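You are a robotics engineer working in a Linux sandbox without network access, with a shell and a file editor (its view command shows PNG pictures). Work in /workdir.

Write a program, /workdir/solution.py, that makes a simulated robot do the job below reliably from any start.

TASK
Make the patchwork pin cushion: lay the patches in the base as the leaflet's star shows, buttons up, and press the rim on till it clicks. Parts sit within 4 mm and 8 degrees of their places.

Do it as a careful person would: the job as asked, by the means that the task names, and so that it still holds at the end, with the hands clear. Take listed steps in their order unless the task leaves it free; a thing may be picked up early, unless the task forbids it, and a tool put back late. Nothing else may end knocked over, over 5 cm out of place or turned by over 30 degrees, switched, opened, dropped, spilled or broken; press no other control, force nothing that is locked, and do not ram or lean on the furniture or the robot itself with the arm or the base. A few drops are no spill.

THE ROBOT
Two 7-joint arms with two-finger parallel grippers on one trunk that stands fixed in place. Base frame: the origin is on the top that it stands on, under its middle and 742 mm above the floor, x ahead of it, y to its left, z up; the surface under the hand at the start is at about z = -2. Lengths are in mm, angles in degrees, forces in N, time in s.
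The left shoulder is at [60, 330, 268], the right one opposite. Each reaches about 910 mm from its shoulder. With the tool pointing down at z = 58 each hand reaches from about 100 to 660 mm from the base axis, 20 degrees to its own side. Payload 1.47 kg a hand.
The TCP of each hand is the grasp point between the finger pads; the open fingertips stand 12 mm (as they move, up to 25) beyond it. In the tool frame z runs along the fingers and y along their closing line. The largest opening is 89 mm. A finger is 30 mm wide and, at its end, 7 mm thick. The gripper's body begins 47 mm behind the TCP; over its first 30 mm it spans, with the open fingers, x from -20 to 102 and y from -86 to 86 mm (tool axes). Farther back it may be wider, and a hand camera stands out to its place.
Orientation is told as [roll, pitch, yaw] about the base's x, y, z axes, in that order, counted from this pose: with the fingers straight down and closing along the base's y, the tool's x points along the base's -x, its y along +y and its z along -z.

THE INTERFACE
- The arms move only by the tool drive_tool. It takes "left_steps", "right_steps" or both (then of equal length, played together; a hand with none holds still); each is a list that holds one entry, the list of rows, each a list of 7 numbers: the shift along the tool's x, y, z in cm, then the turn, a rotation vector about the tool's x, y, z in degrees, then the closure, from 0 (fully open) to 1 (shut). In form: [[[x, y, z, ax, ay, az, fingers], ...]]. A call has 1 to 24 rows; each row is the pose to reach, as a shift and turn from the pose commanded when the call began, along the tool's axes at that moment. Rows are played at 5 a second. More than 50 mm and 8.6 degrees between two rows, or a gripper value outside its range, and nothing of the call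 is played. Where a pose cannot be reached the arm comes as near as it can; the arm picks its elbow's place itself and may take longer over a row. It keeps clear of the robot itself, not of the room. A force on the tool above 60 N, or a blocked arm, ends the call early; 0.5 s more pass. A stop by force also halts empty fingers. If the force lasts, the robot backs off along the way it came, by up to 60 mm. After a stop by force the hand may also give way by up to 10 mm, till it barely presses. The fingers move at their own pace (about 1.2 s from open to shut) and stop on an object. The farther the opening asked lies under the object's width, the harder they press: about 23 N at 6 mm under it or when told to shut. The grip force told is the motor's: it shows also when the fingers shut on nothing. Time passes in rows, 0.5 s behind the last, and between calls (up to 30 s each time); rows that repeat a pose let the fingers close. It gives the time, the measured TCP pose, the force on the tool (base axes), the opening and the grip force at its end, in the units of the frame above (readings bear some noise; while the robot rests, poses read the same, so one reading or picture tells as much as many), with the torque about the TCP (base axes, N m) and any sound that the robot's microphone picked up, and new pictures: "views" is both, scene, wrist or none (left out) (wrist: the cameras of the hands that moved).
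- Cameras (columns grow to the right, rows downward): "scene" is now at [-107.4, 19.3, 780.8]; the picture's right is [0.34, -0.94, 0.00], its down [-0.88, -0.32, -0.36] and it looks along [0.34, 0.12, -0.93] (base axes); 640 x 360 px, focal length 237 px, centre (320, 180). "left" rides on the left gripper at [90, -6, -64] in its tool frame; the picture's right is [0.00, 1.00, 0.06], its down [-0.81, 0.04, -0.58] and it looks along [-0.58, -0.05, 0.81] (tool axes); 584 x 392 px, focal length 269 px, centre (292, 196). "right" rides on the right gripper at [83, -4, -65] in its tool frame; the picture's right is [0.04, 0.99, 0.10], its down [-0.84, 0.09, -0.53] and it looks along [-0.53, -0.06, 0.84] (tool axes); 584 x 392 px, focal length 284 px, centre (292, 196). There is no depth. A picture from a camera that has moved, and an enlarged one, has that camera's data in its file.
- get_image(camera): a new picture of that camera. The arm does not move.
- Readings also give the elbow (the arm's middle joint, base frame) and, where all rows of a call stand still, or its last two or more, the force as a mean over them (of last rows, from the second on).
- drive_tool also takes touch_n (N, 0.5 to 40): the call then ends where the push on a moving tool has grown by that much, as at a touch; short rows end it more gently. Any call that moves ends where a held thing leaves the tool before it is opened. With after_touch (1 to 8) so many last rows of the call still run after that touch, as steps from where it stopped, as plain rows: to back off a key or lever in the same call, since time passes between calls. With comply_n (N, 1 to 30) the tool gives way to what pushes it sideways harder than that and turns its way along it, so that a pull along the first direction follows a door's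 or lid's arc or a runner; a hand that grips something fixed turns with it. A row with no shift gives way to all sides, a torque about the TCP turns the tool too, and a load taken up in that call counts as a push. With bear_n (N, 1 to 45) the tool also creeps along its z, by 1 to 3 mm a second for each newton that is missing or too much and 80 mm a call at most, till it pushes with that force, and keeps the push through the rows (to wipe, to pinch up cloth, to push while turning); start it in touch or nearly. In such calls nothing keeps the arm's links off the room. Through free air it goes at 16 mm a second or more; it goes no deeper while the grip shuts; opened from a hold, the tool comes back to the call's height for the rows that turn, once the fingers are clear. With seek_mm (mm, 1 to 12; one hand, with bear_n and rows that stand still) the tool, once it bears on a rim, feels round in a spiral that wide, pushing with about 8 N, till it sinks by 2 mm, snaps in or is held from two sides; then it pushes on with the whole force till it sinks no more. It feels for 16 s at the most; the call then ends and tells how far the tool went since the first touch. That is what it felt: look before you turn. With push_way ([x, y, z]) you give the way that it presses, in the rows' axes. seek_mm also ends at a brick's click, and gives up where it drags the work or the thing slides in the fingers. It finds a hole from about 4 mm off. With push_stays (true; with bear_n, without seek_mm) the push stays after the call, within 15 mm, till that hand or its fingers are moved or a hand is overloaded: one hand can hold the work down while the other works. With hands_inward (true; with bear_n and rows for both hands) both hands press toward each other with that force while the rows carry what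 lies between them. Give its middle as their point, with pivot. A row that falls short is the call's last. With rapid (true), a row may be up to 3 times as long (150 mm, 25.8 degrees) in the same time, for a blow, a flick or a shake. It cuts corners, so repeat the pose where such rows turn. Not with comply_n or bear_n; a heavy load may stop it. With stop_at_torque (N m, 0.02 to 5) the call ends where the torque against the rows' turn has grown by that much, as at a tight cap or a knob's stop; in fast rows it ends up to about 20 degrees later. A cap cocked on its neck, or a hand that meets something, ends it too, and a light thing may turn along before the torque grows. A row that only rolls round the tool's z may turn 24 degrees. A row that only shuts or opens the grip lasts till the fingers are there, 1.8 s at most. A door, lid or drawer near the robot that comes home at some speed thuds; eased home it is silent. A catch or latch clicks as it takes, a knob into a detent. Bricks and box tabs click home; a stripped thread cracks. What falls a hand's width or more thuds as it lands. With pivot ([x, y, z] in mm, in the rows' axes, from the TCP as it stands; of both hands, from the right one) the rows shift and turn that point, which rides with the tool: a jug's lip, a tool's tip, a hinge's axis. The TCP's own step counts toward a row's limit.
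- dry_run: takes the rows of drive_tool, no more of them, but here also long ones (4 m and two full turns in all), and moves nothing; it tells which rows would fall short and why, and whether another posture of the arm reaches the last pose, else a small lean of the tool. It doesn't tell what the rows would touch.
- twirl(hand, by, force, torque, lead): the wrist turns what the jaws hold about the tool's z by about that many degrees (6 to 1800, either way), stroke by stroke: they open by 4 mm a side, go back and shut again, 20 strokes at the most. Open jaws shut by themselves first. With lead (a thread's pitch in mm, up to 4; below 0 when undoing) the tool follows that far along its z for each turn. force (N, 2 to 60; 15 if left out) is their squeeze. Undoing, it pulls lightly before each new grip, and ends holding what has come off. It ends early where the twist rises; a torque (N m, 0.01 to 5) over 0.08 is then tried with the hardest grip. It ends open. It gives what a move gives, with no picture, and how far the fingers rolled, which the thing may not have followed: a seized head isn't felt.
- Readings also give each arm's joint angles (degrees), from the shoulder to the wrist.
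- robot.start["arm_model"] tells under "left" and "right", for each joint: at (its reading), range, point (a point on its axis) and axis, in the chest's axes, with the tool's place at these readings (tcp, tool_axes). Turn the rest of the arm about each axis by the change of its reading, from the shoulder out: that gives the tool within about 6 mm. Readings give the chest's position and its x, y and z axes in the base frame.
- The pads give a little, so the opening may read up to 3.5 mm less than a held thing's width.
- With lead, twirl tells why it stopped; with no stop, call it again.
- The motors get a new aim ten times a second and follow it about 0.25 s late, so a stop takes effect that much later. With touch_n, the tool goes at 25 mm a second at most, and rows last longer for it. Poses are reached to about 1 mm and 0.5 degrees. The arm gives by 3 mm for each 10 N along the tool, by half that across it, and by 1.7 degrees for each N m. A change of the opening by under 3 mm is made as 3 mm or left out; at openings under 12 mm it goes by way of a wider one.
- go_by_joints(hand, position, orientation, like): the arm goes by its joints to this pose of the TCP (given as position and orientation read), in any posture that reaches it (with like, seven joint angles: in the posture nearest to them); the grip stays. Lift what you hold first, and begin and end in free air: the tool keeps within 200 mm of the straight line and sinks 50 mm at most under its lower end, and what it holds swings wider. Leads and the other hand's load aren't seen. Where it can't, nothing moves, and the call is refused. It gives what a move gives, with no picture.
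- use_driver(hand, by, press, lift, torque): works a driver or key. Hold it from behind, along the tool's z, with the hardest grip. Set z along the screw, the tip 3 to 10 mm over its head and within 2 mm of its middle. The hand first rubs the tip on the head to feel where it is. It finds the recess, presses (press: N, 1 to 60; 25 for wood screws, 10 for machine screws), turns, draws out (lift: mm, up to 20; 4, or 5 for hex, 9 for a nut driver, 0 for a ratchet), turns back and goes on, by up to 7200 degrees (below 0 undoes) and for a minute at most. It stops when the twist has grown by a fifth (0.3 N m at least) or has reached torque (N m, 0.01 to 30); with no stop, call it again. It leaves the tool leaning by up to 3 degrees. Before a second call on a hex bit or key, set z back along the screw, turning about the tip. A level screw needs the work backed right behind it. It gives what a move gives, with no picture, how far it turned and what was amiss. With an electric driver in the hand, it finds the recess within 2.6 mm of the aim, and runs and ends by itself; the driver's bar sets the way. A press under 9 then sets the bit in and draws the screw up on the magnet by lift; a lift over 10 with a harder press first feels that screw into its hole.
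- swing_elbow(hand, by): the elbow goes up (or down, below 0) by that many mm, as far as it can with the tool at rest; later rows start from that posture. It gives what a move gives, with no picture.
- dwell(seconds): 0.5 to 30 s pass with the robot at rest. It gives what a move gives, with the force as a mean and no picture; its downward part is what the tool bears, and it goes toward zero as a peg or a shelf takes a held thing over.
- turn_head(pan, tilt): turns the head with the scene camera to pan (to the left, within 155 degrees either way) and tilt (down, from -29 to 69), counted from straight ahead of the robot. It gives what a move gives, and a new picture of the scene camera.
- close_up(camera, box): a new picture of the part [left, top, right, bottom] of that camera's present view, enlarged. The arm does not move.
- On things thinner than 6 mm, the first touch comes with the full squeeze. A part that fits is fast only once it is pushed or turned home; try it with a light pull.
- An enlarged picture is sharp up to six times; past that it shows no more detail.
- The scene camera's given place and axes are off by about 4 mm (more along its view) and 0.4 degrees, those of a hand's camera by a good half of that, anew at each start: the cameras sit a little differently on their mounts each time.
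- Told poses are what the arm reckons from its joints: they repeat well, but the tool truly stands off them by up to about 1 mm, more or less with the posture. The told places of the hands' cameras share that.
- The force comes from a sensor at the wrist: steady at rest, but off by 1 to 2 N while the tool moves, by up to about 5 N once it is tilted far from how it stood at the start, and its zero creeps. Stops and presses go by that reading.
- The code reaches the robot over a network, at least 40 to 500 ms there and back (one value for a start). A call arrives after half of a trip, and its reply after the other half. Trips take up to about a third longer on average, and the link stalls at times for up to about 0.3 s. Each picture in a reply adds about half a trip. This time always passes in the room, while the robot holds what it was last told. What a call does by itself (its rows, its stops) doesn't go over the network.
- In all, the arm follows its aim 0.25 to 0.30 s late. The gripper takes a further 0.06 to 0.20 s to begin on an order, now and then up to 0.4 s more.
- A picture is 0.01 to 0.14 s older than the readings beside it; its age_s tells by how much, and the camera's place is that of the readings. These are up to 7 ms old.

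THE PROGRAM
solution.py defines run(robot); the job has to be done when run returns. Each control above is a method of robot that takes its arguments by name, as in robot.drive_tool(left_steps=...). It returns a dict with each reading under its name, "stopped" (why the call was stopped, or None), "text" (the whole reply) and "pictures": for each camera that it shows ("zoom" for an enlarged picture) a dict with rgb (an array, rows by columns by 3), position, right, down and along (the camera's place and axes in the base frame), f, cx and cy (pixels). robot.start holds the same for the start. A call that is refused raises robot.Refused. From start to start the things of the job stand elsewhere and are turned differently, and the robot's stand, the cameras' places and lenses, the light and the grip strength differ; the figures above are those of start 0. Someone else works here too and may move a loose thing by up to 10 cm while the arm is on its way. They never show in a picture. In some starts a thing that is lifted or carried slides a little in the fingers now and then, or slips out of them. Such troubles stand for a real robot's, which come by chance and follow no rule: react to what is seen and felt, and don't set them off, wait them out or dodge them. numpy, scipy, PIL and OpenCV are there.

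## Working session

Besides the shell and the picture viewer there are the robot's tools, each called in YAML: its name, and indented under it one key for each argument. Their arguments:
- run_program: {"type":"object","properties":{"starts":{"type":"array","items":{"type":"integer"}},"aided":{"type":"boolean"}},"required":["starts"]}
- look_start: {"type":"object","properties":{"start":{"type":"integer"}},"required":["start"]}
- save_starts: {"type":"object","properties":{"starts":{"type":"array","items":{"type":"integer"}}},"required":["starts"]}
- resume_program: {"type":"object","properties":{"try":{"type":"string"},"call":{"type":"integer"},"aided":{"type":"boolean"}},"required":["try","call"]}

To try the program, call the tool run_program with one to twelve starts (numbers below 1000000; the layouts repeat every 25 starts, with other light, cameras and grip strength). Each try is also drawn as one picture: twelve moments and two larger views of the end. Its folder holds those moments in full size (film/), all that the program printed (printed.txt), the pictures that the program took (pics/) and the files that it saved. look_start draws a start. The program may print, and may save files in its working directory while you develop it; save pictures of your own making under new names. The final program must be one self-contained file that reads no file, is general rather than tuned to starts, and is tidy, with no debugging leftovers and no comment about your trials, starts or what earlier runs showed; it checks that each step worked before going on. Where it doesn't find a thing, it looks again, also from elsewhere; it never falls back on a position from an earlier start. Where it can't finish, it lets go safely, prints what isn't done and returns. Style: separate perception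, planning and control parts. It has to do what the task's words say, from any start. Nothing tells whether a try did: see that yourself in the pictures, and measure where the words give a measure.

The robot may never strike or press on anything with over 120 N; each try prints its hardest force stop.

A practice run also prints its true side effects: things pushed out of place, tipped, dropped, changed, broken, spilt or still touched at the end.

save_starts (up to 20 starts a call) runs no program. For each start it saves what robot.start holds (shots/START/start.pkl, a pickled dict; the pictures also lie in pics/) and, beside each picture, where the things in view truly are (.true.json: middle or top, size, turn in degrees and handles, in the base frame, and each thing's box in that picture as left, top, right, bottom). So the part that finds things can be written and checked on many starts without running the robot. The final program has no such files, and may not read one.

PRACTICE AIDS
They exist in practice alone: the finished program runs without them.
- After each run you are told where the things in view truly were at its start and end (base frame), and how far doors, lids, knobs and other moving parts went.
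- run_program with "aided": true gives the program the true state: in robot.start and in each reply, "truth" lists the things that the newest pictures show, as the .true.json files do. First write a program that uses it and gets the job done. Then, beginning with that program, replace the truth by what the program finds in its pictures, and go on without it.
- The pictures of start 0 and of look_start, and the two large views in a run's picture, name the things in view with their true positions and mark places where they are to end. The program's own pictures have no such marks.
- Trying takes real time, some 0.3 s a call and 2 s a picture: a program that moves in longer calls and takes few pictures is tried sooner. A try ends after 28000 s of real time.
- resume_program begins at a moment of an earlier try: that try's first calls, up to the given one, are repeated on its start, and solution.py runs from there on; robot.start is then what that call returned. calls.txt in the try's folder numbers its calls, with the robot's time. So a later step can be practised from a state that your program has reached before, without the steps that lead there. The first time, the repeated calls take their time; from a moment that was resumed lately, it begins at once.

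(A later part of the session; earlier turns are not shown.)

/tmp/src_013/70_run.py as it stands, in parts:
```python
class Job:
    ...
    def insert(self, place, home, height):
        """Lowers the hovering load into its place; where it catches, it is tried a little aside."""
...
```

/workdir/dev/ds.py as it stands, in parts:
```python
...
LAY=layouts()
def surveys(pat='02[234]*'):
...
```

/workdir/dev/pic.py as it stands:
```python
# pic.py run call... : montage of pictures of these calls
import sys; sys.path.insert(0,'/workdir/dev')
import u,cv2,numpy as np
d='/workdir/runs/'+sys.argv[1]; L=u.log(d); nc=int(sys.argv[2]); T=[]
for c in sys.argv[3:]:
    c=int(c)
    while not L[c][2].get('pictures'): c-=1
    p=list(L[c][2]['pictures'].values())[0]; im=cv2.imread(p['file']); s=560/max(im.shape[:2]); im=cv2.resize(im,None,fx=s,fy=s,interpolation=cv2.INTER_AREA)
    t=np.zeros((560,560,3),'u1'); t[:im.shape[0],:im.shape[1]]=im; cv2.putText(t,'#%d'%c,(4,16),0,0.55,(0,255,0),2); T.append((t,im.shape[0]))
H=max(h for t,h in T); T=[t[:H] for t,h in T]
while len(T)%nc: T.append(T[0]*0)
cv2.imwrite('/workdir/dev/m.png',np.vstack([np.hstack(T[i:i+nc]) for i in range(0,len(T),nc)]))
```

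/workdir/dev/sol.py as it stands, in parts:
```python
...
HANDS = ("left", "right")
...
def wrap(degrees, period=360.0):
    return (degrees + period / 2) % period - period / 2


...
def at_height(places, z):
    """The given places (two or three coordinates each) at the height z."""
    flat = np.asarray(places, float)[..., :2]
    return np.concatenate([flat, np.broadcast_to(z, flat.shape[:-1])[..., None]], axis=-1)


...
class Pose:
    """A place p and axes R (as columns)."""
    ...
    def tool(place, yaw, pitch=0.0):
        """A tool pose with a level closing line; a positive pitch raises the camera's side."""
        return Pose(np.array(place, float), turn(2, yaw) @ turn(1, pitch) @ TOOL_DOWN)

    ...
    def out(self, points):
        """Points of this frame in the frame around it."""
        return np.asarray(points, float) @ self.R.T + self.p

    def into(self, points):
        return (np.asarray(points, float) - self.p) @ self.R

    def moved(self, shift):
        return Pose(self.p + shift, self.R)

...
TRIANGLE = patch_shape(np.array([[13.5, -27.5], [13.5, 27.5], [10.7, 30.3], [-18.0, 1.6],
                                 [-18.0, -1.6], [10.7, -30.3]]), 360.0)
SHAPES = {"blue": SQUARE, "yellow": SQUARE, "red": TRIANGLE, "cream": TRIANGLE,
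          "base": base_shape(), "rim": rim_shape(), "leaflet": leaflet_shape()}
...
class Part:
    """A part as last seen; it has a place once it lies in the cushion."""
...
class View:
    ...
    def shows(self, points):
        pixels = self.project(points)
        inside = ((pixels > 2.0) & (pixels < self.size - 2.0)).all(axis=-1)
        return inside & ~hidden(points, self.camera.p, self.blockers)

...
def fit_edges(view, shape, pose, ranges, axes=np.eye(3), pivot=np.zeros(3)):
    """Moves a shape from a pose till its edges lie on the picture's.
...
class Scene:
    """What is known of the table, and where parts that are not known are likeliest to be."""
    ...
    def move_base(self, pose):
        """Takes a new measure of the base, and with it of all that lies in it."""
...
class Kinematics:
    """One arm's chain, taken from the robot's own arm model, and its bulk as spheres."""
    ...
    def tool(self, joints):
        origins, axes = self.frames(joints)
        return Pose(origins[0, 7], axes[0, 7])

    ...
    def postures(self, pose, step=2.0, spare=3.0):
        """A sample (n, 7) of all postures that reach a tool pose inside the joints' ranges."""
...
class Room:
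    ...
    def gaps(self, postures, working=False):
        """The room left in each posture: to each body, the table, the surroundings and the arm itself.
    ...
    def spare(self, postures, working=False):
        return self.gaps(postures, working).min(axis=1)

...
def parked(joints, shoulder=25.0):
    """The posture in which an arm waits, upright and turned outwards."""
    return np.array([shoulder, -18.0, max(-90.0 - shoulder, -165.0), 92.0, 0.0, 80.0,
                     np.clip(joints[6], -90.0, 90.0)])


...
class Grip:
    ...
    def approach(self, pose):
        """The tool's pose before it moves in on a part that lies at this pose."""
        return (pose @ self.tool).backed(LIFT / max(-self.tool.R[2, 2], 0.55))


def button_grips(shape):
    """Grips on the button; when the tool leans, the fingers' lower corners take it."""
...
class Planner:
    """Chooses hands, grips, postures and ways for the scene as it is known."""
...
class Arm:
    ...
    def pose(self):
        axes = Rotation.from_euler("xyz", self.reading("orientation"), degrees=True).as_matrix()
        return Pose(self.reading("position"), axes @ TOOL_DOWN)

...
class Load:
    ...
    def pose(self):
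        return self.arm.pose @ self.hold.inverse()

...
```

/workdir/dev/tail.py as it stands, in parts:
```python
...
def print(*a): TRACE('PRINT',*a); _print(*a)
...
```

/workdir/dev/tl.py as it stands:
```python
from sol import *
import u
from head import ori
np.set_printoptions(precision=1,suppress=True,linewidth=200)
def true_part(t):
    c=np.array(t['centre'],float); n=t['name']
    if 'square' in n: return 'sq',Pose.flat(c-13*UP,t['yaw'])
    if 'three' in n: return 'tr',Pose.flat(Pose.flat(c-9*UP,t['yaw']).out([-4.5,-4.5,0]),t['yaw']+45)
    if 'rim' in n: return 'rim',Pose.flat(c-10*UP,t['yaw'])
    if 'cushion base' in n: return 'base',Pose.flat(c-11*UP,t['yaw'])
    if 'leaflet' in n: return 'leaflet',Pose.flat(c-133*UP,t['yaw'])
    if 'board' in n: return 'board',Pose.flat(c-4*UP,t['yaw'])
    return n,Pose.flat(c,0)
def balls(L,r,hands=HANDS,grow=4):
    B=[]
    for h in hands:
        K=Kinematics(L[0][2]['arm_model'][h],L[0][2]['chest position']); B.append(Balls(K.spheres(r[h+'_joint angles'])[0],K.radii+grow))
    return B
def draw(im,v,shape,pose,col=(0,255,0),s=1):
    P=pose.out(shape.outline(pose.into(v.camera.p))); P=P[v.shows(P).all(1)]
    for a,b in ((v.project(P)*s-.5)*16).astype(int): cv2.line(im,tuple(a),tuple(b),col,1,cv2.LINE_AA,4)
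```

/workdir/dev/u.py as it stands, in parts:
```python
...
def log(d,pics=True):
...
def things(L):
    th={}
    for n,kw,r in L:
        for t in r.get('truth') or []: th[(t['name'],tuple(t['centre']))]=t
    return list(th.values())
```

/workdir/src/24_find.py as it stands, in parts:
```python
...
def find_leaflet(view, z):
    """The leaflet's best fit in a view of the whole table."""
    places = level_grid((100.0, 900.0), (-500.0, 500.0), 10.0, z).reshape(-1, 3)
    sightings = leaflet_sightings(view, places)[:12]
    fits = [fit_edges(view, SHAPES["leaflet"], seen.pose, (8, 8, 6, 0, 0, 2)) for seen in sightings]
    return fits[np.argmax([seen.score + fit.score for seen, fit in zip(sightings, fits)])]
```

View /workdir/runs/039_start124/film.png

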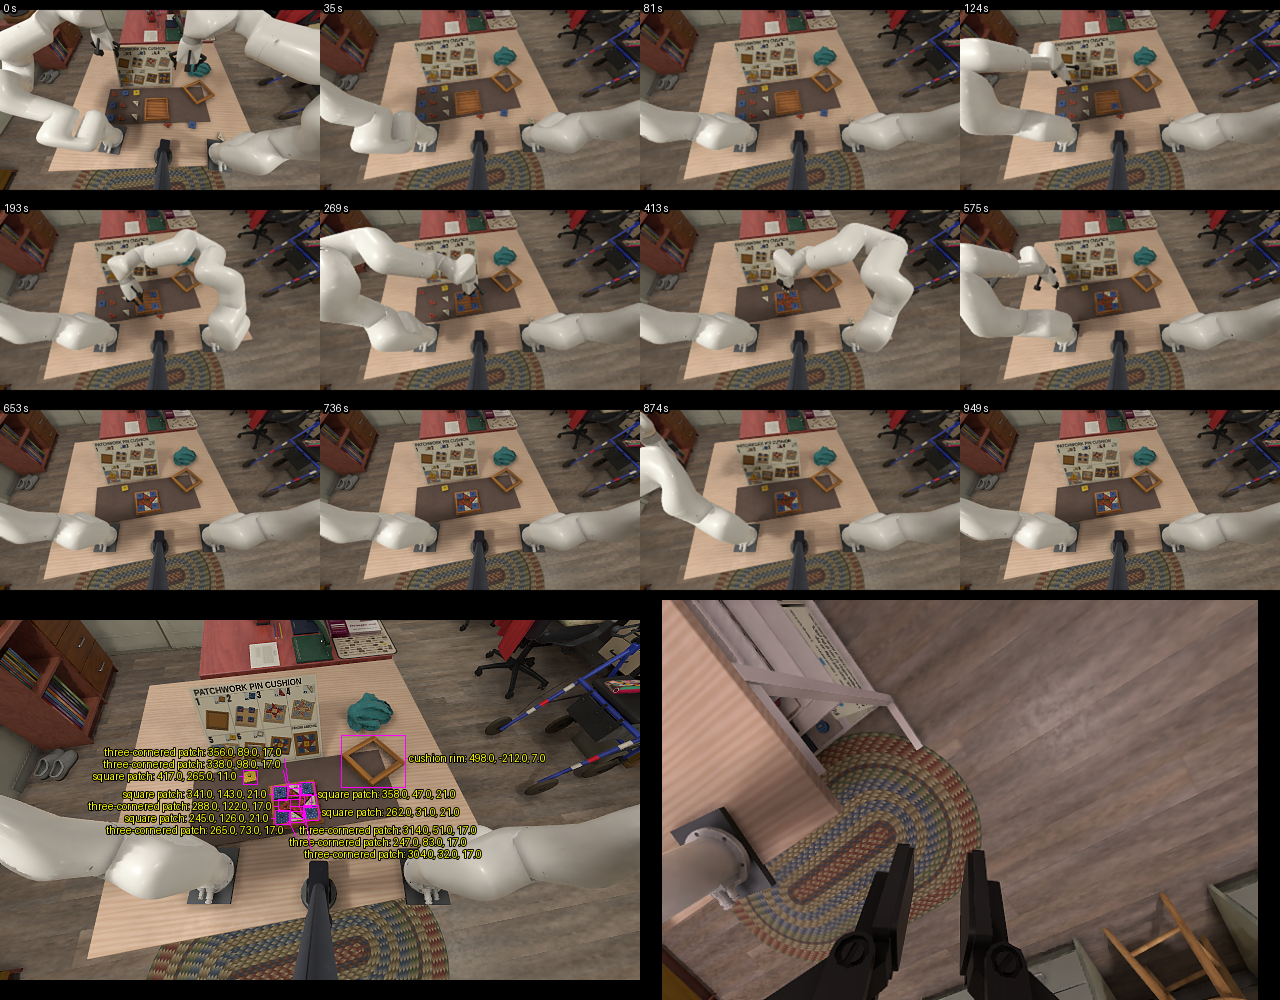

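```bash
cd /workdir && cat > /tmp/a.py <<'EOF'
import sys; sys.path.insert(0,'/workdir/dev')
from ds import *
for t in LAY[24]: print(t['name'],t['centre'],t['yaw'])
L=u.log('/workdir/runs/039_start124',False)
seen={}
for i,l in enumerate(L):
    for t in l[2].get('truth') or []:
        if 'three' in t['name'] or 'leaflet' in t['name']:
            if t['centre'][2]<12 or 'leaflet' in t['name']: seen.setdefault((t['name'][:5],*[round(c/10) for c in t['centre'][:2]]),[]).append(i)
for k in seen: print(k,seen[k][0],seen[k][-1],len(seen[k]))
for i in range(412,419):
    n,kw,r=L[i]; print(i,n,{k:np.round(v,0) for k,v in kw.items() if k in('position','orientation','like')},r.get('left_position'),r.get('left_orientation'),r.get('left_joint angles'))
EOF
python3 /tmp/a.py; cat src/42_room.py src/17_robot.py
```

```text
square patch [418.0, 265.0, 11.0] -74.0
square patch [187.0, 392.0, 11.0] -84.0
square patch [403.0, 349.0, 11.0] -75.0
square patch [219.0, -169.0, 5.0] -7.0
square patch [286.0, 409.0, 11.0] -83.0
three-cornered patch [197.0, 318.0, 7.0] -76.0
three-cornered patch [188.0, -8.0, -1.0] -32.0
three-cornered patch [382.0, 433.0, 7.0] -83.0
three-cornered patch [295.0, 335.0, 7.0] -75.0
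three-cornered patch [219.0, 226.0, 7.0] 96.0
three-cornered patch [163.0, -344.0, -1.0] -119.0
three-cornered patch [324.0, 245.0, 7.0] 98.0
cushion rim [499.0, -211.0, 7.0] -52.0
weighted cushion base [303.0, 87.0, 9.0] -80.0
brown project board [347.0, 95.0, -6.0] -80.0
pin cushion leaflet [593.0, 225.0, 123.0] -79.0


LEAFLET = (Block(Pose(np.array([0.0, -19.0, 134.0]), turn(0, -30.3)), (210, 3, 151)),
           Block(Pose(np.array([0.0, 45.0, 95.0]), turn(0, 16.7)), (126, 15, 100)))


class Room:
    """The free space of one arm: it keeps off the table's things, the other arm and itself."""

    def __init__(self, kinematics, scene, other_arm, load=np.zeros((0, 3))):
        self.kinematics, self.load = kinematics, load
        self.table, self.base = scene.table, scene.first("base")
        self.bodies = [other_arm, HEAD, *POST]
        if scene.leaflet is not None:
            self.bodies += [replace(block, pose=scene.leaflet @ block.pose) for block in LEAFLET]
        links = np.concatenate([kinematics.links, np.full(len(load), 8)])
        self.radii = np.concatenate([kinematics.radii, np.zeros(len(load))])
        self.margins = np.select([links == 0, links <= 2], [-np.inf, 12.0], 24.0)
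        self.hand = links >= 7
        self.fingers = np.arange(len(links)) >= len(kinematics.links) - 3
        self.heights = np.select([links <= 2, links <= 6], [-np.inf, 75.0], 50.0)
        near, far = links[:, None], links[None]
        self.pairs = np.nonzero((near <= 2) & (far >= 5) | (near <= 4) & (far >= 7))

    def gaps(self, postures, working=False):
        """The room left in each posture: to each body, the table, the surroundings and the arm itself.

        At work, fingers and load may go down to the table.
        """
        origins, axes = self.kinematics.frames(postures)
        spheres = np.concatenate([self.kinematics.spheres(postures),
                                  origins[:, 7:] + self.load @ axes[:, 7].swapaxes(1, 2)], axis=1)
        margins = np.where(working & self.hand, 14.0, self.margins)
        gaps = [body.distance(spheres) - margins for body in self.bodies]
        height = spheres[..., 2] - self.table - np.where(working & self.fingers, -np.inf, self.heights)
        inside = WORK_RADIUS - apart(spheres, self.base.pose.p) if self.base else -np.inf
        aloft = np.minimum(height - 220.0, 680.0 - apart(spheres, self.kinematics.shoulder))
        gaps = [gap - self.radii for gap in (*gaps, height, np.maximum(inside, aloft))]
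        a, b = self.pairs
        gaps.append(length(spheres[:, a] - spheres[:, b]) - self.radii[a] - self.radii[b] - 20.0)
        return np.stack([gap.min(axis=1) for gap in gaps], axis=1)

    def spare(self, postures, working=False):
        return self.gaps(postures, working).min(axis=1)

    def strain(self, postures):
        """How awkward postures are: twisted, stretched or near a joint's end."""
        low, high = self.kinematics.range.T
        to_end = np.minimum(postures - low, high - postures)
        return (0.25 * np.abs(postures[:, 2]) + 0.2 * np.abs(postures[:, 4])
                + 4.0 * np.maximum(18.0 - to_end, 0.0).sum(axis=1)
                + 4.0 * np.maximum(np.abs(postures[:, 3] - 105.0) - 47.0, 0.0)
                + 0.5 * np.maximum(15.0 - postures[:, 5], 0.0))

    def ways_in(self, high, low):
        """The postures at the pose `high` that can go straight on to `low`, and their costs."""
        above, below = self.kinematics.postures(high), self.kinematics.postures(low)
        if not len(above) or not len(below):
            return np.zeros((0, 7)), np.zeros(0)
        leeway = np.array([20.0, 50.0, 25.0, 70.0, 30.0, 50.0, 30.0])
        change = cdist(above / leeway, below / leeway)
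        below = below[change.argmin(axis=1)]
        cost = np.maximum(self.strain(above), self.strain(below)) + 1e3 * (change.min(axis=1) > 1.3)
        best = np.argsort(cost)[:120:2]
        above, below, cost = above[best], below[best], cost[best]
        spare = np.minimum(self.spare(above, working=True), self.spare(below, working=True))
        good = (spare > 0.0) & (cost < 1e3)
        return above[good], (cost + 3.0 * np.maximum(25.0 - spare, 0.0))[good]


JOINT_WEIGHTS = np.array([1.0, 1.0, 0.8, 0.8, 0.5, 0.5, 0.3])


def travel(starts, goals):
    """The effort (starts, goals) of going from each posture to each other."""
    return cdist(np.atleast_2d(starts) * JOINT_WEIGHTS, np.atleast_2d(goals) * JOINT_WEIGHTS)


def regular(postures):
    """Whether the arm can be sent to these postures; it can only pass through a straight wrist."""
    return (np.abs(postures[..., 5]) > 26.0) | (np.abs(np.abs(postures[..., 4]) - 85.0) > 32.0)


class Router:
    """Finds a chain of straight joint moves between two postures."""

    def __init__(self, room, start, goal):
        self.room, self.start, self.goal = room, start, goal
        self.least = np.minimum(0.0, room.gaps(np.array([start, goal])).min(axis=0) - 1.0)
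        self.random = np.random.default_rng(0)

    def sweep(self, a, b):
        return np.linspace(a, b, int(travel(a, b)[0, 0] / 2.0) + 3)

    def trace(self, a, b):
        return self.room.kinematics.frames(self.sweep(a, b))[0][:, 7]

    def passable(self, a, b):
        return (self.room.gaps(self.sweep(a, b)) > self.least).all()

    def effort(self, path):
        """Short ways and low ways are best: what slips should not fall far."""
        traces = [self.trace(a, b) for a, b in zip(path, path[1:])]
        return (sum(travel(a, b)[0, 0] for a, b in zip(path, path[1:]))
                + sum(length(np.diff(t, axis=0) * [0.2, 0.2, 0.6]).sum() for t in traces))

    def detour(self):
        """A way over a single posture between, if there is one."""
        spreads = np.repeat([3.0, 8.0, 20.0, 40.0], 60)[:, None]
        vias = (self.start + self.goal) / 2 + spreads * self.random.normal(size=(len(spreads), 7))
        vias = self.within_range(vias)
        paths = [[self.start, via, self.goal] for via in vias[(self.room.spare(vias) > 0.0) & regular(vias)]]
        return next((path for path in sorted(paths, key=self.effort)
                     if self.passable(*path[:2]) and self.passable(*path[1:])), None)

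    def within_range(self, postures):
        return np.clip(postures, *(self.room.kinematics.range + [6.0, -6.0]).T)

    def explore(self):
        """Grows random trees from both ends till they see each other."""
        trees = [[[self.start]], [[self.goal]]]
        for attempt in range(3000):
            own, other = trees[attempt % 2], trees[1 - attempt % 2]
            between = self.start + self.random.random() * (self.goal - self.start)
            aim = self.within_range(between + self.random.normal(0.0, 45.0, 7))
            branch = own[travel([path[-1] for path in own], aim).argmin()]
            step = (aim - branch[-1]) * min(1.0, 20.0 / travel(branch[-1], aim)[0, 0])
            if regular(branch[-1] + step) and self.passable(branch[-1], branch[-1] + step):
                own.append(branch + [branch[-1] + step])
                back = other[travel([path[-1] for path in other], own[-1][-1]).argmin()]
                if self.passable(own[-1][-1], back[-1]):
                    return (own[-1] + back[::-1])[::1 if attempt % 2 == 0 else -1]
        return None

    def tighten(self, path):
        for _ in range(40 * (len(path) - 1)):
            i = self.random.integers(1, len(path) - 1)
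            before, via, after = path[i - 1:i + 2]
            if len(path) > 3 and self.passable(before, after):
                del path[i]
                continue
            pull = self.random.random() * ((before + after) / 2 - via)
            moved = self.within_range(via + pull * self.random.integers(0, 2, 7)
                                      + self.random.normal(0.0, 2.0, 7))
            if (self.effort([before, moved, after]) < self.effort([before, via, after])
                    and regular(moved) and self.passable(before, moved) and self.passable(moved, after)):
                path[i] = moved
        return path

    def hops(self, a, b):
        """Splits a move till the tool keeps near the straight line in each part."""
        trace = self.trace(a, b)
        bow = length(trace - np.linspace(trace[0], trace[-1], len(trace))).max()
        stops = a + np.outer([0.5, 0.6, 0.4, 0.7, 0.3, 0.8, 0.2], b - a)
        stops = stops[regular(stops)]
        if not len(stops) or bow < 130.0 and trace[:, 2].min() > min(trace[0, 2], trace[-1, 2]) - 30.0:
            return [b]
        return self.hops(a, stops[0]) + self.hops(stops[0], b)

    def route(self):
        """The postures to go through, or None."""
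        path = [self.start, self.goal]
        if not self.passable(*path):
            path = self.detour() or self.explore()
            if path is None:
                return None
            path = self.tighten(path)
        return [hop for a, b in zip(path, path[1:]) for hop in self.hops(a, b)]


# ---------------------------------------------------------------------------------------------
# The robot's own measures
# ---------------------------------------------------------------------------------------------

WIDEST = 88.7
FINGER_TIP = 25.2  # how far the nearly shut fingers stand beyond the TCP
OPEN_TIP = 12.0
FINGER_HALF = 15.0
FINGER_THICKNESS = 7.0
HAND_CAMERA = np.array([86.0, -5.0, -65.0])
CLEAR_SIGHT = np.array([-0.38, 0.0, 0.925])  # a hand camera's line of sight past the fingers
POST = (Balls(np.array([[0.0, 0.0, 10.0]]), np.array([54.0])),
        Block(Pose.flat((-20, 0, 90), 0), (102, 28, 22)),
        Block(Pose.flat((-100, 0, 130), 0), (40, 38, 35)),
        Block(Pose(np.array([-92.0, 0.0, 420.0]), turn(1, -12.7)), (22, 20, 350)))
HEAD = Block(Pose.flat((-140, 0, 780), 0), (80, 80, 70))


def finger_end(opening):
    """How far the fingers are seen to stand beyond the TCP; they swing on 55 mm links."""
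    return np.sqrt(55.0 ** 2 - ((opening - 17.0) / 2) ** 2) - 32.03


def finger_shape(opening):
    """The fingers' outline as their own camera sees it, in the tool's frame."""
    lines = (((16.0, 7.27, -1.0), (16.0, 7.27, -15.0), 5.0), ((16.0, 3.0, 0.0), (16.0, 6.5, 0.0), 1.8),
             ((11.0, 0.0, 0.5), (-11.0, 0.0, 0.5), 7.0), ((-13.8, 0.0, -3.5), (-13.8, 0.0, -27.5), 8.0),
             ((11.0, 12.06, -20.0), (11.0, 12.06, -34.0), 7.0))
    one = np.concatenate([cut_line(*line) for line in lines]) + [0.0, opening / 2, finger_end(opening)]
    return Shape(np.concatenate([one, one * [1, -1, 1]]), ())


def finger_bulk(tool, opening):
    """Solids round the fingers and their links."""
    profiles = (((-0.5, 1.0), (8.0, 1.0), (8.0, -45.0), (-0.5, -45.0)),
                ((0.0, -17.0), (13.0, -17.0), (17.0, -48.0), (0.0, -48.0)),
                ((0.0, -45.0), (17.0, -45.0), (55.0, -85.0), (0.0, -85.0)))
    return [Solid.around(tool.out([(x, side * (opening / 2 + y), finger_end(opening) + z)
                                   for x in (-15.5, 16.5) for y, z in profile]))
            for profile in profiles for side in (-1, 1)]Traceback (most recent call last):
  File "/tmp/a.py", line 3, in <module>
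    for t in LAY[24]: print(t['name'],t['centre'],t['yaw'])
                                                  ~^^^^^^^
KeyError: 'yaw'
```

```bash
cd /workdir && sed -i "s/^for t in LAY\[24\]: .*/for t in LAY[24][16:]: print(t['name'],t['centre'],t.get('yaw'))/" /tmp/a.py && python3 /tmp/a.py; grep -E "look_out|survey|inspect cream" runs/028_start24/trace.txt | cut -c1-150 | head -20
```

```text
teal t-shirt [753.0, -219.0, 18.0] None
('three', 20, 32) 0 181 182
('three', 19, -1) 0 136 137
('three', 38, 43) 0 204 205
('three', 30, 34) 0 161 162
('three', 22, 23) 0 233 234
('three', 16, -34) 0 299 300
('three', 32, 24) 0 257 258
('pin c', 59, 22) 0 416 263
('three', 38, 44) 305 318 14
('three', 76, 12) 354 463 35
('pin c', 58, 21) 417 485 17
412 go_by_joints {'position': array([446., 708., 388.]), 'orientation': array([-10.,   5., 106.]), 'like': array([ -47.,    9.,   -2.,   82.,   10.,   84., -123.])} [446.2, 707.5, 386.6] [-9.9, 5.4, 106.0] [-50.7, 8.6, 2.2, 82.3, 9.6, 83.6, -122.7]
413 go_by_joints {'position': array([714., 348., 198.]), 'orientation': array([ 0., 20., 79.]), 'like': array([ -12.,   48.,    6.,   53.,   14.,   86., -110.])} [713.5, 346.4, 197.1] [0.0, 20.0, 78.6] [-11.6, 47.4, 6.5, 53.9, 14.2, 85.5, -110.2]
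414 close_up {} None None None
415 go_by_joints {'position': array([684., 338., 390.]), 'orientation': array([-20.,  -1.,  70.]), 'like': array([  -0.,   15.,   -3.,   78.,    8.,   69., -115.])} [684.4, 338.1, 389.5] [-19.6, -1.2, 70.4] [-0.7, 15.3, -2.7, 77.3, 7.7, 68.9, -114.7]
416 go_by_joints {'position': array([523., 252., 189.]), 'orientation': array([ 0., 20., 55.]), 'like': array([   5.,   10.,   -3.,  110.,   18.,   71., -131.])} [617.4, 291.2, 279.4] [-9.3, 8.1, 61.3] [-0.9, 12.2, 0.5, 95.0, 12.3, 69.0, -122.5]
417 go_by_joints {'position': array([541., 235., 189.]), 'orientation': array([ 0., 20., 25.]), 'like': array([   7.,   19.,   -1.,   97.,   11.,   81., -152.])} [598.7, 263.9, 267.1] [-5.9, 9.0, 41.7] [2.1, 14.6, 0.5, 92.3, 10.7, 75.7, -138.0]
418 go_by_joints {'position': array([499., 258., 189.]), 'orientation': array([ 0., 20., 85.]), 'like': array([   4.,   -1.,   -4.,  126.,   23.,   59., -107.])} [499.2, 258.0, 189.3] [0.2, 20.0, 85.1] [1.8, -0.9, -1.3, 125.8, 23.4, 59.1, -107.3]
#16 14s survey <585.9 224.2 0.9 y-81.4 t0.0> <594.7 226.8 -2.5 y-80.1 t0.0> ['blue', 'cream']
#20 44s look_out [ 140. -360.   15.] 6 ['blue', 'cream']
#25 54s look_out [140. 360.  15.] 7 ['cream']
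#37 61s survey <585.9 224.2 0.9 y-81.4 t0.0> <594.6 226.8 -2.4 y-80.1 t0.0> ['cream']
#71 141s look_out [380. 360.  15.] 28 ['cream']
#223 403s look_out [470. 270.  15.] 30 ['cream']
#225 406s look_out [  50. -300.   15.] 8 ['cream']
#234 423s inspect cream <328.1 242.3 -3.2 y143.0 t0.0> fit<328.8 242.8 -1.6 y143.0 t0.0> s0.54 v1.00
#256 458s look_out [470. 420.  15.] 21 ['cream']
#258 462s look_out [ 80. 270.  15.] 11 ['cream']
#265 478s inspect cream <224.1 228.2 3.0 y142.4 t0.0> fit<224.9 223.2 -2.4 y141.2 t0.0> s0.63 v1.00
#285 512s look_out [  50. -390.   15.] 2 ['cream']
#288 517s look_out [80.  0. 15.] 33 ['cream']
#291 528s inspect cream <165.7 -348.8 3.0 y-74.6 t0.0> fit<162.1 -347.2 -10.1 y-73.7 t0.0> s0.62 v1.00
```

```bash
cd /workdir && cat > /tmp/mv.py <<'EOF'
# things that jumped while no hand was near
import sys,glob; sys.path.insert(0,'/workdir/dev')
import u,numpy as np
for a in sys.argv[1:]:
  for d in sorted(glob.glob('/workdir/runs/'+a+'*')):
    L=u.log(d,False); out=[]; R=dict(L[0][2]); first={}
    for i in range(1,len(L)):
        H0=[R[h+'_position'] for h in('left','right')]; A=R.get('truth') or []; R.update(L[i][2]); B=R.get('truth') or []
        H=np.array(H0+[R[h+'_position'] for h in('left','right')])
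        D=lambda a,b:np.linalg.norm(np.array(a)-b,axis=-1)
        gone=[t for t in A if not any(s['name']==t['name'] and D(s['centre'],t['centre'])<6 for s in B) and D(H,t['centre']).min()>(130 if 'rim' in t['name'] else 50)]
        new=[t for t in B if not any(s['name']==t['name'] and D(s['centre'],t['centre'])<6 for s in A)]
        for g in gone:
            for n in new:
                if g['name']==n['name'] and D(g['centre'],n['centre'])<130: out.append((i,int(R['time']),g['name'][:12],[int(x) for x in g['centre']],[int(x) for x in np.array(n['centre'])-g['centre']],int(D(H,g['centre']).min())))
    print(d[14:],out[:5])
EOF
python3 /tmp/mv.py 022 028 039 | cut -c1-330; cat src/40_kin.py
```

```text
022_start1 []
022_start10 []
022_start11 []
022_start12 [(529, 986, 'three-corner', [566, -26, 24], [77, 7, 0], 80), (529, 986, 'three-corner', [566, -26, 24], [-7, 1, 0], 80), (1006, 2029, 'square patch', [552, -67, 28], [8, -1, 0], 386), (1006, 2029, 'three-corner', [593, -76, 24], [8, -2, 0], 424)]
022_start13 [(752, 1174, 'cushion rim', [487, 195, 16], [6, 1, 0], 313)]
022_start15 [(65, 125, 'square patch', [200, -289, 15], [1, -6, 0], 365)]
022_start2 []
022_start4 []
022_start6 []
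022_start7 [(584, 1067, 'three-corner', [605, 23, 25], [7, -1, 0], 81), (584, 1067, 'three-corner', [605, 23, 25], [-77, -7, 1], 81), (1242, 2325, 'three-corner', [529, 16, 25], [77, 8, 0], 80), (1242, 2325, 'three-corner', [529, 16, 25], [-6, 1, 0], 80), (1428, 2766, 'pin cushion ', [247, -60, 131], [-4, -13, 27], 275)]
022_start8 []
022_start9 []
028_start14 [(470, 875, 'square patch', [518, -198, 26], [-1, 6, 0], 130), (470, 875, 'three-corner', [514, -157, 22], [5, 6, 8], 93)]
028_start16 []
028_start17 []
028_start18 []
028_start19 []
028_start20 []
028_start21 []
028_start22 []
028_start23 []
028_start24 []
028_start5 []
028_start7 [(371, 707, 'square patch', [622, -48, 29], [-3, 7, 0], 147), (371, 707, 'square patch', [622, -48, 29], [-99, 17, 0], 147), (371, 707, 'square patch', [525, -38, 29], [94, -3, 0], 134), (371, 707, 'square patch', [525, -38, 29], [-2, 7, 0], 134), (371, 707, 'three-corner', [535, 2, 25], [-2, 9, 0], 96)]
039_start100 []
039_start101 []
039_start102 []
039_start103 []
039_start104 []
039_start106 []
039_start108 []
039_start109 []
039_start110 []
039_start111 []
039_start118 []
039_start124 [(417, 779, 'pin cushion ', [593, 225, 123], [-17, -15, 0], 149)]


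# ---------------------------------------------------------------------------------------------
# Planning
# ---------------------------------------------------------------------------------------------

class Kinematics:
    """One arm's chain, taken from the robot's own arm model, and its bulk as spheres."""

    FLANGE = np.diag([-1.0, -1.0, 1.0])
    # Link (0 is the fixed foot, 7 the tool), middle in that link's frame, radius.
    SPHERES = (
        (0, (0, 0, -250), 64), (0, (0, 0, -190), 52), (0, (0, 0, -130), 52),
        (1, (0, 0, -70), 54), (1, (0, -12, 0), 58), (1, (0, 40, 0), 54), (2, (0, 78, 0), 54),
        (2, (0, 88, 60), 46), (2, (0, 84, 125), 50), (2, (0, 40, 125), 54), (2, (0, 0, 145), 54),
        (3, (0, 0, 205), 50), (3, (30, 0, 255), 54), (3, (52, 0, 293), 52),
        (4, (0, -38, 0), 48), (4, (0, -75, 0), 48), (4, (-35, -84, 50), 42),
        (4, (-72, -76, 105), 46), (4, (-77, -38, 110), 46),
        (4, (-77, 0, 130), 46), (4, (-77, 0, 185), 44),
        (5, (0, 0, -115), 44), (5, (0, -35, -65), 40), (5, (0, -48, 0), 44),
        (6, (0, 5, 0), 45), (6, (-45, 0, -10), 48), (6, (-76, 0, -20), 48),
        (6, (-76, 0, 40), 44), (6, (-76, 0, 85), 44),
        (7, (0, 0, -125), 48), (7, (0, 25, -90), 40), (7, (0, -25, -90), 40),
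        (7, (55, 0, -115), 32), (7, (80, 22, -75), 30), (7, (80, -22, -75), 30),
        (7, (0, 32, -45), 26), (7, (0, -32, -45), 26), (7, (0, 0, -5), 34),
    )

    def __init__(self, model, chest):
        points, axes = [], []
        unwound = Pose(np.zeros(3), np.eye(3))
        for point, axis, reading in zip(model["point"], model["axis"], model["at"]):
            points.append(unwound.out(point))
            axes.append(unwound.R @ axis)
            back = from_rotvec(-reading * unit(np.array(axis)))
            unwound = unwound @ Pose(point - back @ point, back)
        self.signs = np.sign(np.sum(axes, axis=1))
        self.range = np.array(model["range"], float)
        self.shoulder = points[0] + chest
        self.upper = points[3] - points[0]
        self.fore = points[4] - points[3]
        self.hand = unwound.out(model["tcp"]) - points[4]
        self.links, middles, self.radii = (np.array(c) for c in zip(*self.SPHERES))
        self.middles = middles * [1, self.signs[0], 1]  # the two arms mirror each other

    def frames(self, joints):
        """Origins (n, 8, 3) and axes (n, 8, 3, 3) of all links for n postures."""
        angles = np.atleast_2d(joints) * self.signs
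        axes = [np.broadcast_to(np.eye(3), (len(angles), 3, 3))]
        for i in range(7):
            axes.append(axes[-1] @ turn(1 if i % 2 else 2, angles[:, i]))
        axes[7] = axes[7] @ self.FLANGE
        shoulder = np.broadcast_to(self.shoulder, (len(angles), 3))
        elbow = shoulder + axes[3] @ self.upper
        wrist = elbow + axes[4] @ self.fore
        tcp = wrist + axes[6] @ self.hand
        return np.stack([shoulder] * 4 + [elbow, wrist, wrist, tcp], 1), np.stack(axes, 1)

    def tool(self, joints):
        origins, axes = self.frames(joints)
        return Pose(origins[0, 7], axes[0, 7])

    def spheres(self, joints):
        """Middles (n, spheres, 3) of the arm's spheres for n postures."""
        origins, axes = self.frames(joints)
        return origins[:, self.links] + np.einsum("nkij,kj->nki", axes[:, self.links], self.middles)

    def postures(self, pose, step=2.0, spare=3.0):
        """A sample (n, 7) of all postures that reach a tool pose inside the joints' ranges."""
        flange = pose.R @ self.FLANGE
        seen = flange.T @ (self.shoulder - pose.p)
        q7 = wrap(np.arange(-180.0, 180.0, step) - heading(seen))
        back = turn(2, q7) @ seen + self.hand
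        upper, fore = length(self.upper), length(self.fore)
        cosine = (length(back) ** 2 - upper ** 2 - fore ** 2) / (2 * upper * fore)
        straight = np.arctan2(self.upper[0], self.upper[2]) - np.arctan2(self.fore[0], self.fore[2])
        q4 = np.degrees(straight + np.arccos(np.clip(cosine, -1, 1)))
        behind = -(turn(1, -q4) @ self.upper) - self.fore
        sine = -back[:, 1] / behind[:, 0]
        good = (np.abs(cosine) < 0.995) & (np.abs(sine) < 1)
        q5 = np.degrees(np.arcsin(sine[good]))
        q5 = np.concatenate([q5, 180.0 - q5])
        q4, q7, back, behind = (np.concatenate([v[good]] * 2) for v in (q4, q7, back, behind))
        q6 = np.degrees(np.arctan2(behind[:, 0] * np.cos(np.radians(q5)), behind[:, 2])
                        - np.arctan2(back[:, 0], back[:, 2]))
        m = flange @ turn(2, -q7) @ turn(1, -q6) @ turn(2, -q5) @ turn(1, -q4)
        q1 = np.degrees(np.arctan2(m[:, 1, 2], m[:, 0, 2]))
        q2 = np.degrees(np.arccos(np.clip(m[:, 2, 2], -1, 1)))
        q3 = np.degrees(np.arctan2(m[:, 2, 1], -m[:, 2, 0]))
        found = np.concatenate([np.stack([q1, q2, q3, q4, q5, q6, q7], 1),
                                np.stack([q1 + 180, -q2, q3 + 180, q4, q5, q6, q7], 1)])
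        found = wrap(found * self.signs)
        inside = (found > self.range[:, 0] + spare) & (found < self.range[:, 1] - spare)
        return found[inside.all(axis=1) & (np.abs(found[:, 2]) < 120.0)]  # the elbow stays on top
```

```bash
cd /workdir && cat > /tmp/a.py <<'EOF'
import sys; sys.path.insert(0,'/workdir/dev')
from ds import *
L=u.log('/workdir/runs/039_start124',False)
t=[t for t in L[373][2]['truth'] if 'three' in t['name'] and t['centre'][0]>700][0]; print(t)
print([ (t['name'],t['centre'],t.get('size')) for t in u.things(L) if 'patch' not in t['name']][:12])
P=true_part(t)[1]
T=dict(true_part(t) for t in LAY[24])
sc=Scene(); sc.leaflet=T['leaflet']; sc.parts=[Part('base',T['base'])]; sc.move_base(T['base'])
print(sc.leaflet.p,sc.leaflet.yaw,sc.leaflet.into(P.p),P.yaw)
K={h:Kinematics(L[0][2]['arm_model'][h],L[0][2]['chest position']) for h in HANDS}
pl=Planner(K,sc); J={h:parked(np.zeros(7)) for h in HANDS}
for h in HANDS:
    room=pl.room(h,J); res=[]
    for g in button_grips(TRIANGLE):
        lo,hi=K[h].postures(P@g.tool),K[h].postures(g.approach(P))
        if len(lo):
            G=room.gaps(lo,True); i=G.min(1).argmax()
            res.append((G[i].min(),round(180-g.tool.tilt),round((P@g.tool).yaw),G[i].argmin(),room.spare(hi,True).max() if len(hi) else None,lo[i]))
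    for r in sorted(res,key=lambda r:-r[0])[:12]: print(h,*[np.round(x) if x is not None else x for x in r])
EOF
python3 /tmp/a.py; python3 dev/pic.py 039_start124 2 373 384
```

```text
{'name': 'three-cornered patch', 'centre': [759.0, 116.0, -1.0], 'size': [42.0, 42.0, 26.0], 'yaw': -167.0, 'tilt': 0, 'foot_top_z': [-18.0, 16.0]}
[('cushion rim', [499.0, -211.0, 7.0], [181.0, 181.0, 20.0]), ('pin cushion leaflet', [593.0, 225.0, 123.0], [420.0, 193.0, 265.0]), ('weighted cushion base', [303.0, 87.0, 9.0], [181.0, 181.0, 22.0]), ('brown project board', [347.0, 95.0, -6.0], [740.0, 300.0, 8.0]), ('teal t-shirt', [753.0, -219.0, 18.0], None), ('cushion rim', [498.0, -212.0, 7.0], [181.0, 181.0, 20.0]), ('pin cushion leaflet', [576.0, 210.0, 123.0], [420.0, 193.0, 265.0]), ('brown project board', [346.0, 95.0, -6.0], [740.0, 300.0, 8.0]), ('pin cushion leaflet', [578.0, 210.0, 123.0], [420.0, 193.0, 265.0]), ('weighted cushion base', [301.0, 87.0, 9.0], [181.0, 181.0, 22.0]), ('hole punch lever', [1258.0, -3.0, 115.0], None)]
[593. 225. -10.] -79.0 [134.  146.5   0. ] -121.99999999999999
left -10.0 62 -122 7 None [-131. -113.   51.   36.   73.   82.   84.]
left -13.0 52 -122 6 -25.0 [-127. -107.   68.   43.   67.   77.   78.]
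left -31.0 42 -122 6 -27.0 [   7.  104.  113.   48. -158.  108.   99.]
left -35.0 15 88 6 21.0 [ 25.  78. -45.  35.  60.  78. -95.]
left -36.0 12 -92 6 23.0 [  9.  73.  12.  35.  -0.  70. 100.]
left -39.0 62 -137 6 -33.0 [ 71. 114. -99.  70.  62.  52.  66.]
left -40.0 30 88 6 1.0 [ 165.  -86. -108.   44.  -45.   70.  -73.]
left -40.0 42 88 6 -20.0 [-15.  81.  53.  46. -11.  63. -88.]
left -41.0 30 103 6 -23.0 [-26.  94.  88.  61. -71.  65. -47.]
left -42.0 52 103 7 -44.0 [-33.  87.  69.  72. -27.  40. -73.]
left -42.0 52 88 6 -39.0 [  -4.   76.   16.   42.   40.   70. -108.]
left -44.0 42 103 7 -48.0 [-32.  92.  80.  67. -53.  51. -56.]
right 3.0 52 -107 7 -7.0 [ 20.  77.  15.  44.  47.  35. -88.]
right -7.0 62 -107 8 11.0 [-129. -101.   93.   53.  160.   73.  -91.]
right -10.0 62 -122 7 -23.0 [  35.   69.   -9.   59.  109.   30. -117.]
right -13.0 52 -122 6 -25.0 [ -2.  93.  67.  56. -65.  18. -17.]
right -31.0 42 -122 6 -27.0 [  5.  89.  63.  47. -58.  31. -18.]
right -39.0 62 -137 6 -33.0 [  15.   85.   27.   34. -140.  -11.  105.]
right -50.0 62 -152 6 -36.0 [   8.   77.   42.   59. -142.   19.  104.]
right -51.0 30 -137 6 -64.0 [ 22.  84.  37.  29. -37.  43.  -4.]
right -52.0 52 -137 6 -49.0 [  6.  81.  40.  57. -78.   6.  31.]
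right -52.0 52 -152 6 -51.0 [  70.  113. -103.   63.  138.   42.  -28.]
right -54.0 52 -167 7 -41.0 [  16.   74.   36.   57. -107.   32.   88.]
right -56.0 62 -167 6 -35.0 [   9.   78.   49.   64. -138.   41.  104.]
```

```bash
cd /workdir && sed -n '/^def find_leaflet/,$p' src/24_find.py; cat > /tmp/a.py <<'EOF'
import sys; sys.path.insert(0,'/workdir/dev')
from ds import *
E=[]
for pat in ('039*','028*'):
  for s,T,V,H in surveys(pat):
    d=glob.glob('/workdir/runs/'+pat[:3]+'_start%d'%s)[0]
    T=dict(true_part(t) for t in u.things(u.log(d,False)[:22])[::-1] if 'yaw' in t)
    b,lf=T['base'],T['leaflet']
    top=lambda p:lf.into(p.out([[-210,57,264],[210,57,264]]))-[[-210,57,264],[210,57,264]]
    rough=find_leaflet(V[0],-3.).pose; f0=fit_edges(V[1],SHAPES['leaflet'],rough,(7,7,6,0,0,2))
    vb=max(V[2:5],key=lambda v:v.shows(b.out(SHAPES['base'].edges)).mean())
    fb=fit_edges(vb,SHAPES['base'],b,(25,25,0,0,0,1.5)); e=b.p-fb.pose.p
    c=lambda v:replace(v,camera=v.camera.moved(e))
    r1=find_leaflet(c(V[0]),b.p[2]-8).pose
    f1=fit_edges(c(V[1]),SHAPES['leaflet'],Pose(at_height(r1.p,b.p[2]-8),r1.R),(14,14,0,0,0,2))
    f2=fit_edges(c(V[1]),SHAPES['leaflet'],r1,(7,7,6,0,0,2))
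    print(s,'e',e[:2],'%.2f'%fb.score,'old',top(f0.pose).mean(0),'%.2f'%f0.score,'fixz',top(f1.pose).mean(0),'%.2f'%f1.score,'free',top(f2.pose).mean(0),'%.2f'%f2.score,'yaw %.1f %.1f'%(wrap(f2.pose.yaw-lf.yaw),wrap(fb.pose.yaw-b.yaw)))
    E.append([top(f.pose).mean(0) for f in(f0,f1,f2)])
print(np.mean(E,0),np.std(E,0),np.abs(E).max(0),sep='\n')
EOF
python3 /tmp/a.py
```

```text
def find_leaflet(view, z):
    """The leaflet's best fit in a view of the whole table."""
    places = level_grid((100.0, 900.0), (-500.0, 500.0), 10.0, z).reshape(-1, 3)
    sightings = leaflet_sightings(view, places)[:12]
    fits = [fit_edges(view, SHAPES["leaflet"], seen.pose, (8, 8, 6, 0, 0, 2)) for seen in sightings]
    return fits[np.argmax([seen.score + fit.score for seen, fit in zip(sightings, fits)])]
100 e [1.7 2.2] 0.72 old [ 3.1 -5.4  6.3] 0.79 fixz [ 2.2  8.4 -0. ] 0.56 free [ 1.  -3.6  6.3] 0.79 yaw 0.1 -0.3
101 e [ -3.2 -11.7] 0.71 old [-10.5   6.    2.3] 0.72 fixz [-0.4  0.8  1. ] 0.69 free [-0.3 -0.5  2.2] 0.72 yaw -0.4 -0.1Traceback (most recent call last):
  File "/tmp/a.py", line 8, in <module>
    b,lf=T['base'],T['leaflet']
         ~^^^^^^^^
KeyError: 'base'
```

```bash
cd /workdir && sed -i 's/\[:22\])\[::-1\]/[:80])[::-1]/' /tmp/a.py && python3 /tmp/a.py
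```

```text
100 e [1.7 2.2] 0.72 old [ 3.1 -5.4  6.3] 0.79 fixz [ 2.2  8.4 -0. ] 0.56 free [ 1.  -3.6  6.3] 0.79 yaw 0.1 -0.3
101 e [ -3.2 -11.7] 0.71 old [-10.5   6.    2.3] 0.72 fixz [-0.4  0.8  1. ] 0.69 free [-0.3 -0.5  2.2] 0.72 yaw -0.4 -0.1
102 e [8.4 5. ] 0.59 old [-4.9  3.1 -4.1] 0.80 fixz [-0.5 -2.3  1. ] 0.70 free [ 1.2 -4.6 -4.4] 0.80 yaw -0.5 -0.1
103 e [ 4.1 -2. ] 0.77 old [-4.  -5.8  0.3] 0.61 fixz [-2.7 -1.2  0. ] 0.61 free [-2.6 -1.3  0.2] 0.61 yaw 0.6 0.5
104 e [-0.7  4.5] 0.72 old [ 2.8  0.7 -3.5] 0.81 fixz [-1.3 -2.2 -0. ] 0.65 free [-1.8  0.6 -3.7] 0.81 yaw 0.6 0.4
106 e [-2.6 10.5] 0.63 old [-8.4  1.6 10.5] 0.78 fixz [3.6 2.6 1. ] 0.45 free [ 1.3  6.4 10.4] 0.78 yaw -0.8 -0.7
108 e [-7.4 -5.1] 0.72 old [ 2.8 21.6 10. ] 0.56 fixz [2.  8.5 0. ] 0.53 free [  2.5  10.2 -11.9] 0.69 yaw -0.3 0.7
109 e [1.7 7.4] 0.59 old [-8.1  0.8  6.5] 0.69 fixz [ 0.6 -3.5  0. ] 0.65 free [-0.7 -1.   5.8] 0.69 yaw 0.1 0.3
110 e [ 5.9 -0.4] 0.70 old [-1.8 -5.2 -2.6] 0.83 fixz [-1.4 -1.  -0. ] 0.70 free [-1.6  0.8 -2.7] 0.83 yaw 0.2 0.6
111 e [-0.2  4.4] 0.73 old [ 0.7 -5.3  0.7] 0.67 fixz [ 2.8 -1.3 -0. ] 0.68 free [ 3.  -1.5 -0.9] 0.68 yaw -0.2 0.1
118 e [-1.  1.] 0.76 old [2.3 0.6 4.4] 0.65 fixz [1.3 2.7 1. ] 0.53 free [ 1.4 -0.5  4.3] 0.65 yaw 0.2 -0.5
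124 e [-3.5 -5.6] 0.52 old [-0.6 20.5  9.5] 0.58 fixz [ 3.9 12.1  0. ] 0.57 free [ 4.1 11.4 -8. ] 0.67 yaw -0.2 0.2
14 e [-0.5 -1.4] 0.61 old [ 0.7 -3.9 -0.4] 0.70 fixz [-0.4 -2.9  0. ] 0.70 free [-1.3 -3.5 -1.8] 0.70 yaw 0.5 0.5
16 e [-5.1  4.5] 0.72 old [-2.6 -2.9  1.7] 0.77 fixz [ 1.9  1.6 -0. ] 0.75 free [1.9 2.2 1.6] 0.77 yaw -0.2 0.2
17 e [-4.5  2.5] 0.65 old [ 5.1 11.1 -7.5] 0.65 fixz [2.9 9.5 1. ] 0.53 free [ 3.2  9.1 -9.8] 0.69 yaw -0.0 0.2
18 e [-9.2  2. ] 0.66 old [ 2.  21.  -0.2] 0.70 fixz [ 1.  10.4  1. ] 0.69 free [ 0.8 11.6 -0.2] 0.70 yaw -0.0 -0.4
19 e [7.2 1.2] 0.52 old [ 0.3 -6.3 -6.2] 0.71 fixz [-0.6 -2.3 -0. ] 0.52 free [ 1.2  0.9 -6.1] 0.71 yaw 0.1 -0.8
20 e [ 2.6 -1.1] 0.64 old [ 3.   0.1 -3.5] 0.80 fixz [ 4.6  0.2 -0. ] 0.61 free [ 4.4  2.7 -3.7] 0.80 yaw -0.9 -0.2
21 e [-3.6  2.9] 0.64 old [ 2.6  4.2 -1.7] 0.57 fixz [-22.4   2.3   1. ] 0.51 free [-3.3  4.9 -0.2] 0.42 yaw 3.5 0.4
22 e [11.5 -5.8] 0.55 old [ -4.9  -5.5 -10.7] 0.68 fixz [ 0.8  7.5 -0. ] 0.49 free [  0.5   6.1 -10.6] 0.67 yaw -0.2 -0.2
23 e [-4. -3.] 0.68 old [-1.7 -1.2  9.3] 0.71 fixz [1.5 8.9 1. ] 0.61 free [ 0.5 10.8 -1. ] 0.67 yaw -0.1 0.0
24 e [ 3.1 -1.8] 0.60 old [-0.4  2.1  7.5] 0.67 fixz [ 0.7 -0.4 -0. ] 0.50 free [ 1.2  3.4 -5.3] 0.76 yaw -0.4 0.1
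5 e [-1.  -4.3] 0.77 old [-6.  -0.4  1.9] 0.77 fixz [-1.7  0.9 -0. ] 0.72 free [-1.7 -1.3  2. ] 0.77 yaw -0.4 0.5
7 e [-6.8 -1.5] 0.75 old [ 2.8 -4.5  3.2] 0.76 fixz [0.8 0.9 0. ] 0.69 free [0.7 2.1 3.2] 0.76 yaw -0.4 0.3
[[-1.1  2.   1.4]
 [-0.   2.5  0.3]
 [ 0.6  2.7 -1.4]]
[[4.2 8.3 5.7]
 [5.  4.7 0.5]
 [2.  4.9 5.4]]
[[10.5 21.6 10.7]
 [22.4 12.1  1. ]
 [ 4.4 11.6 11.9]]
```

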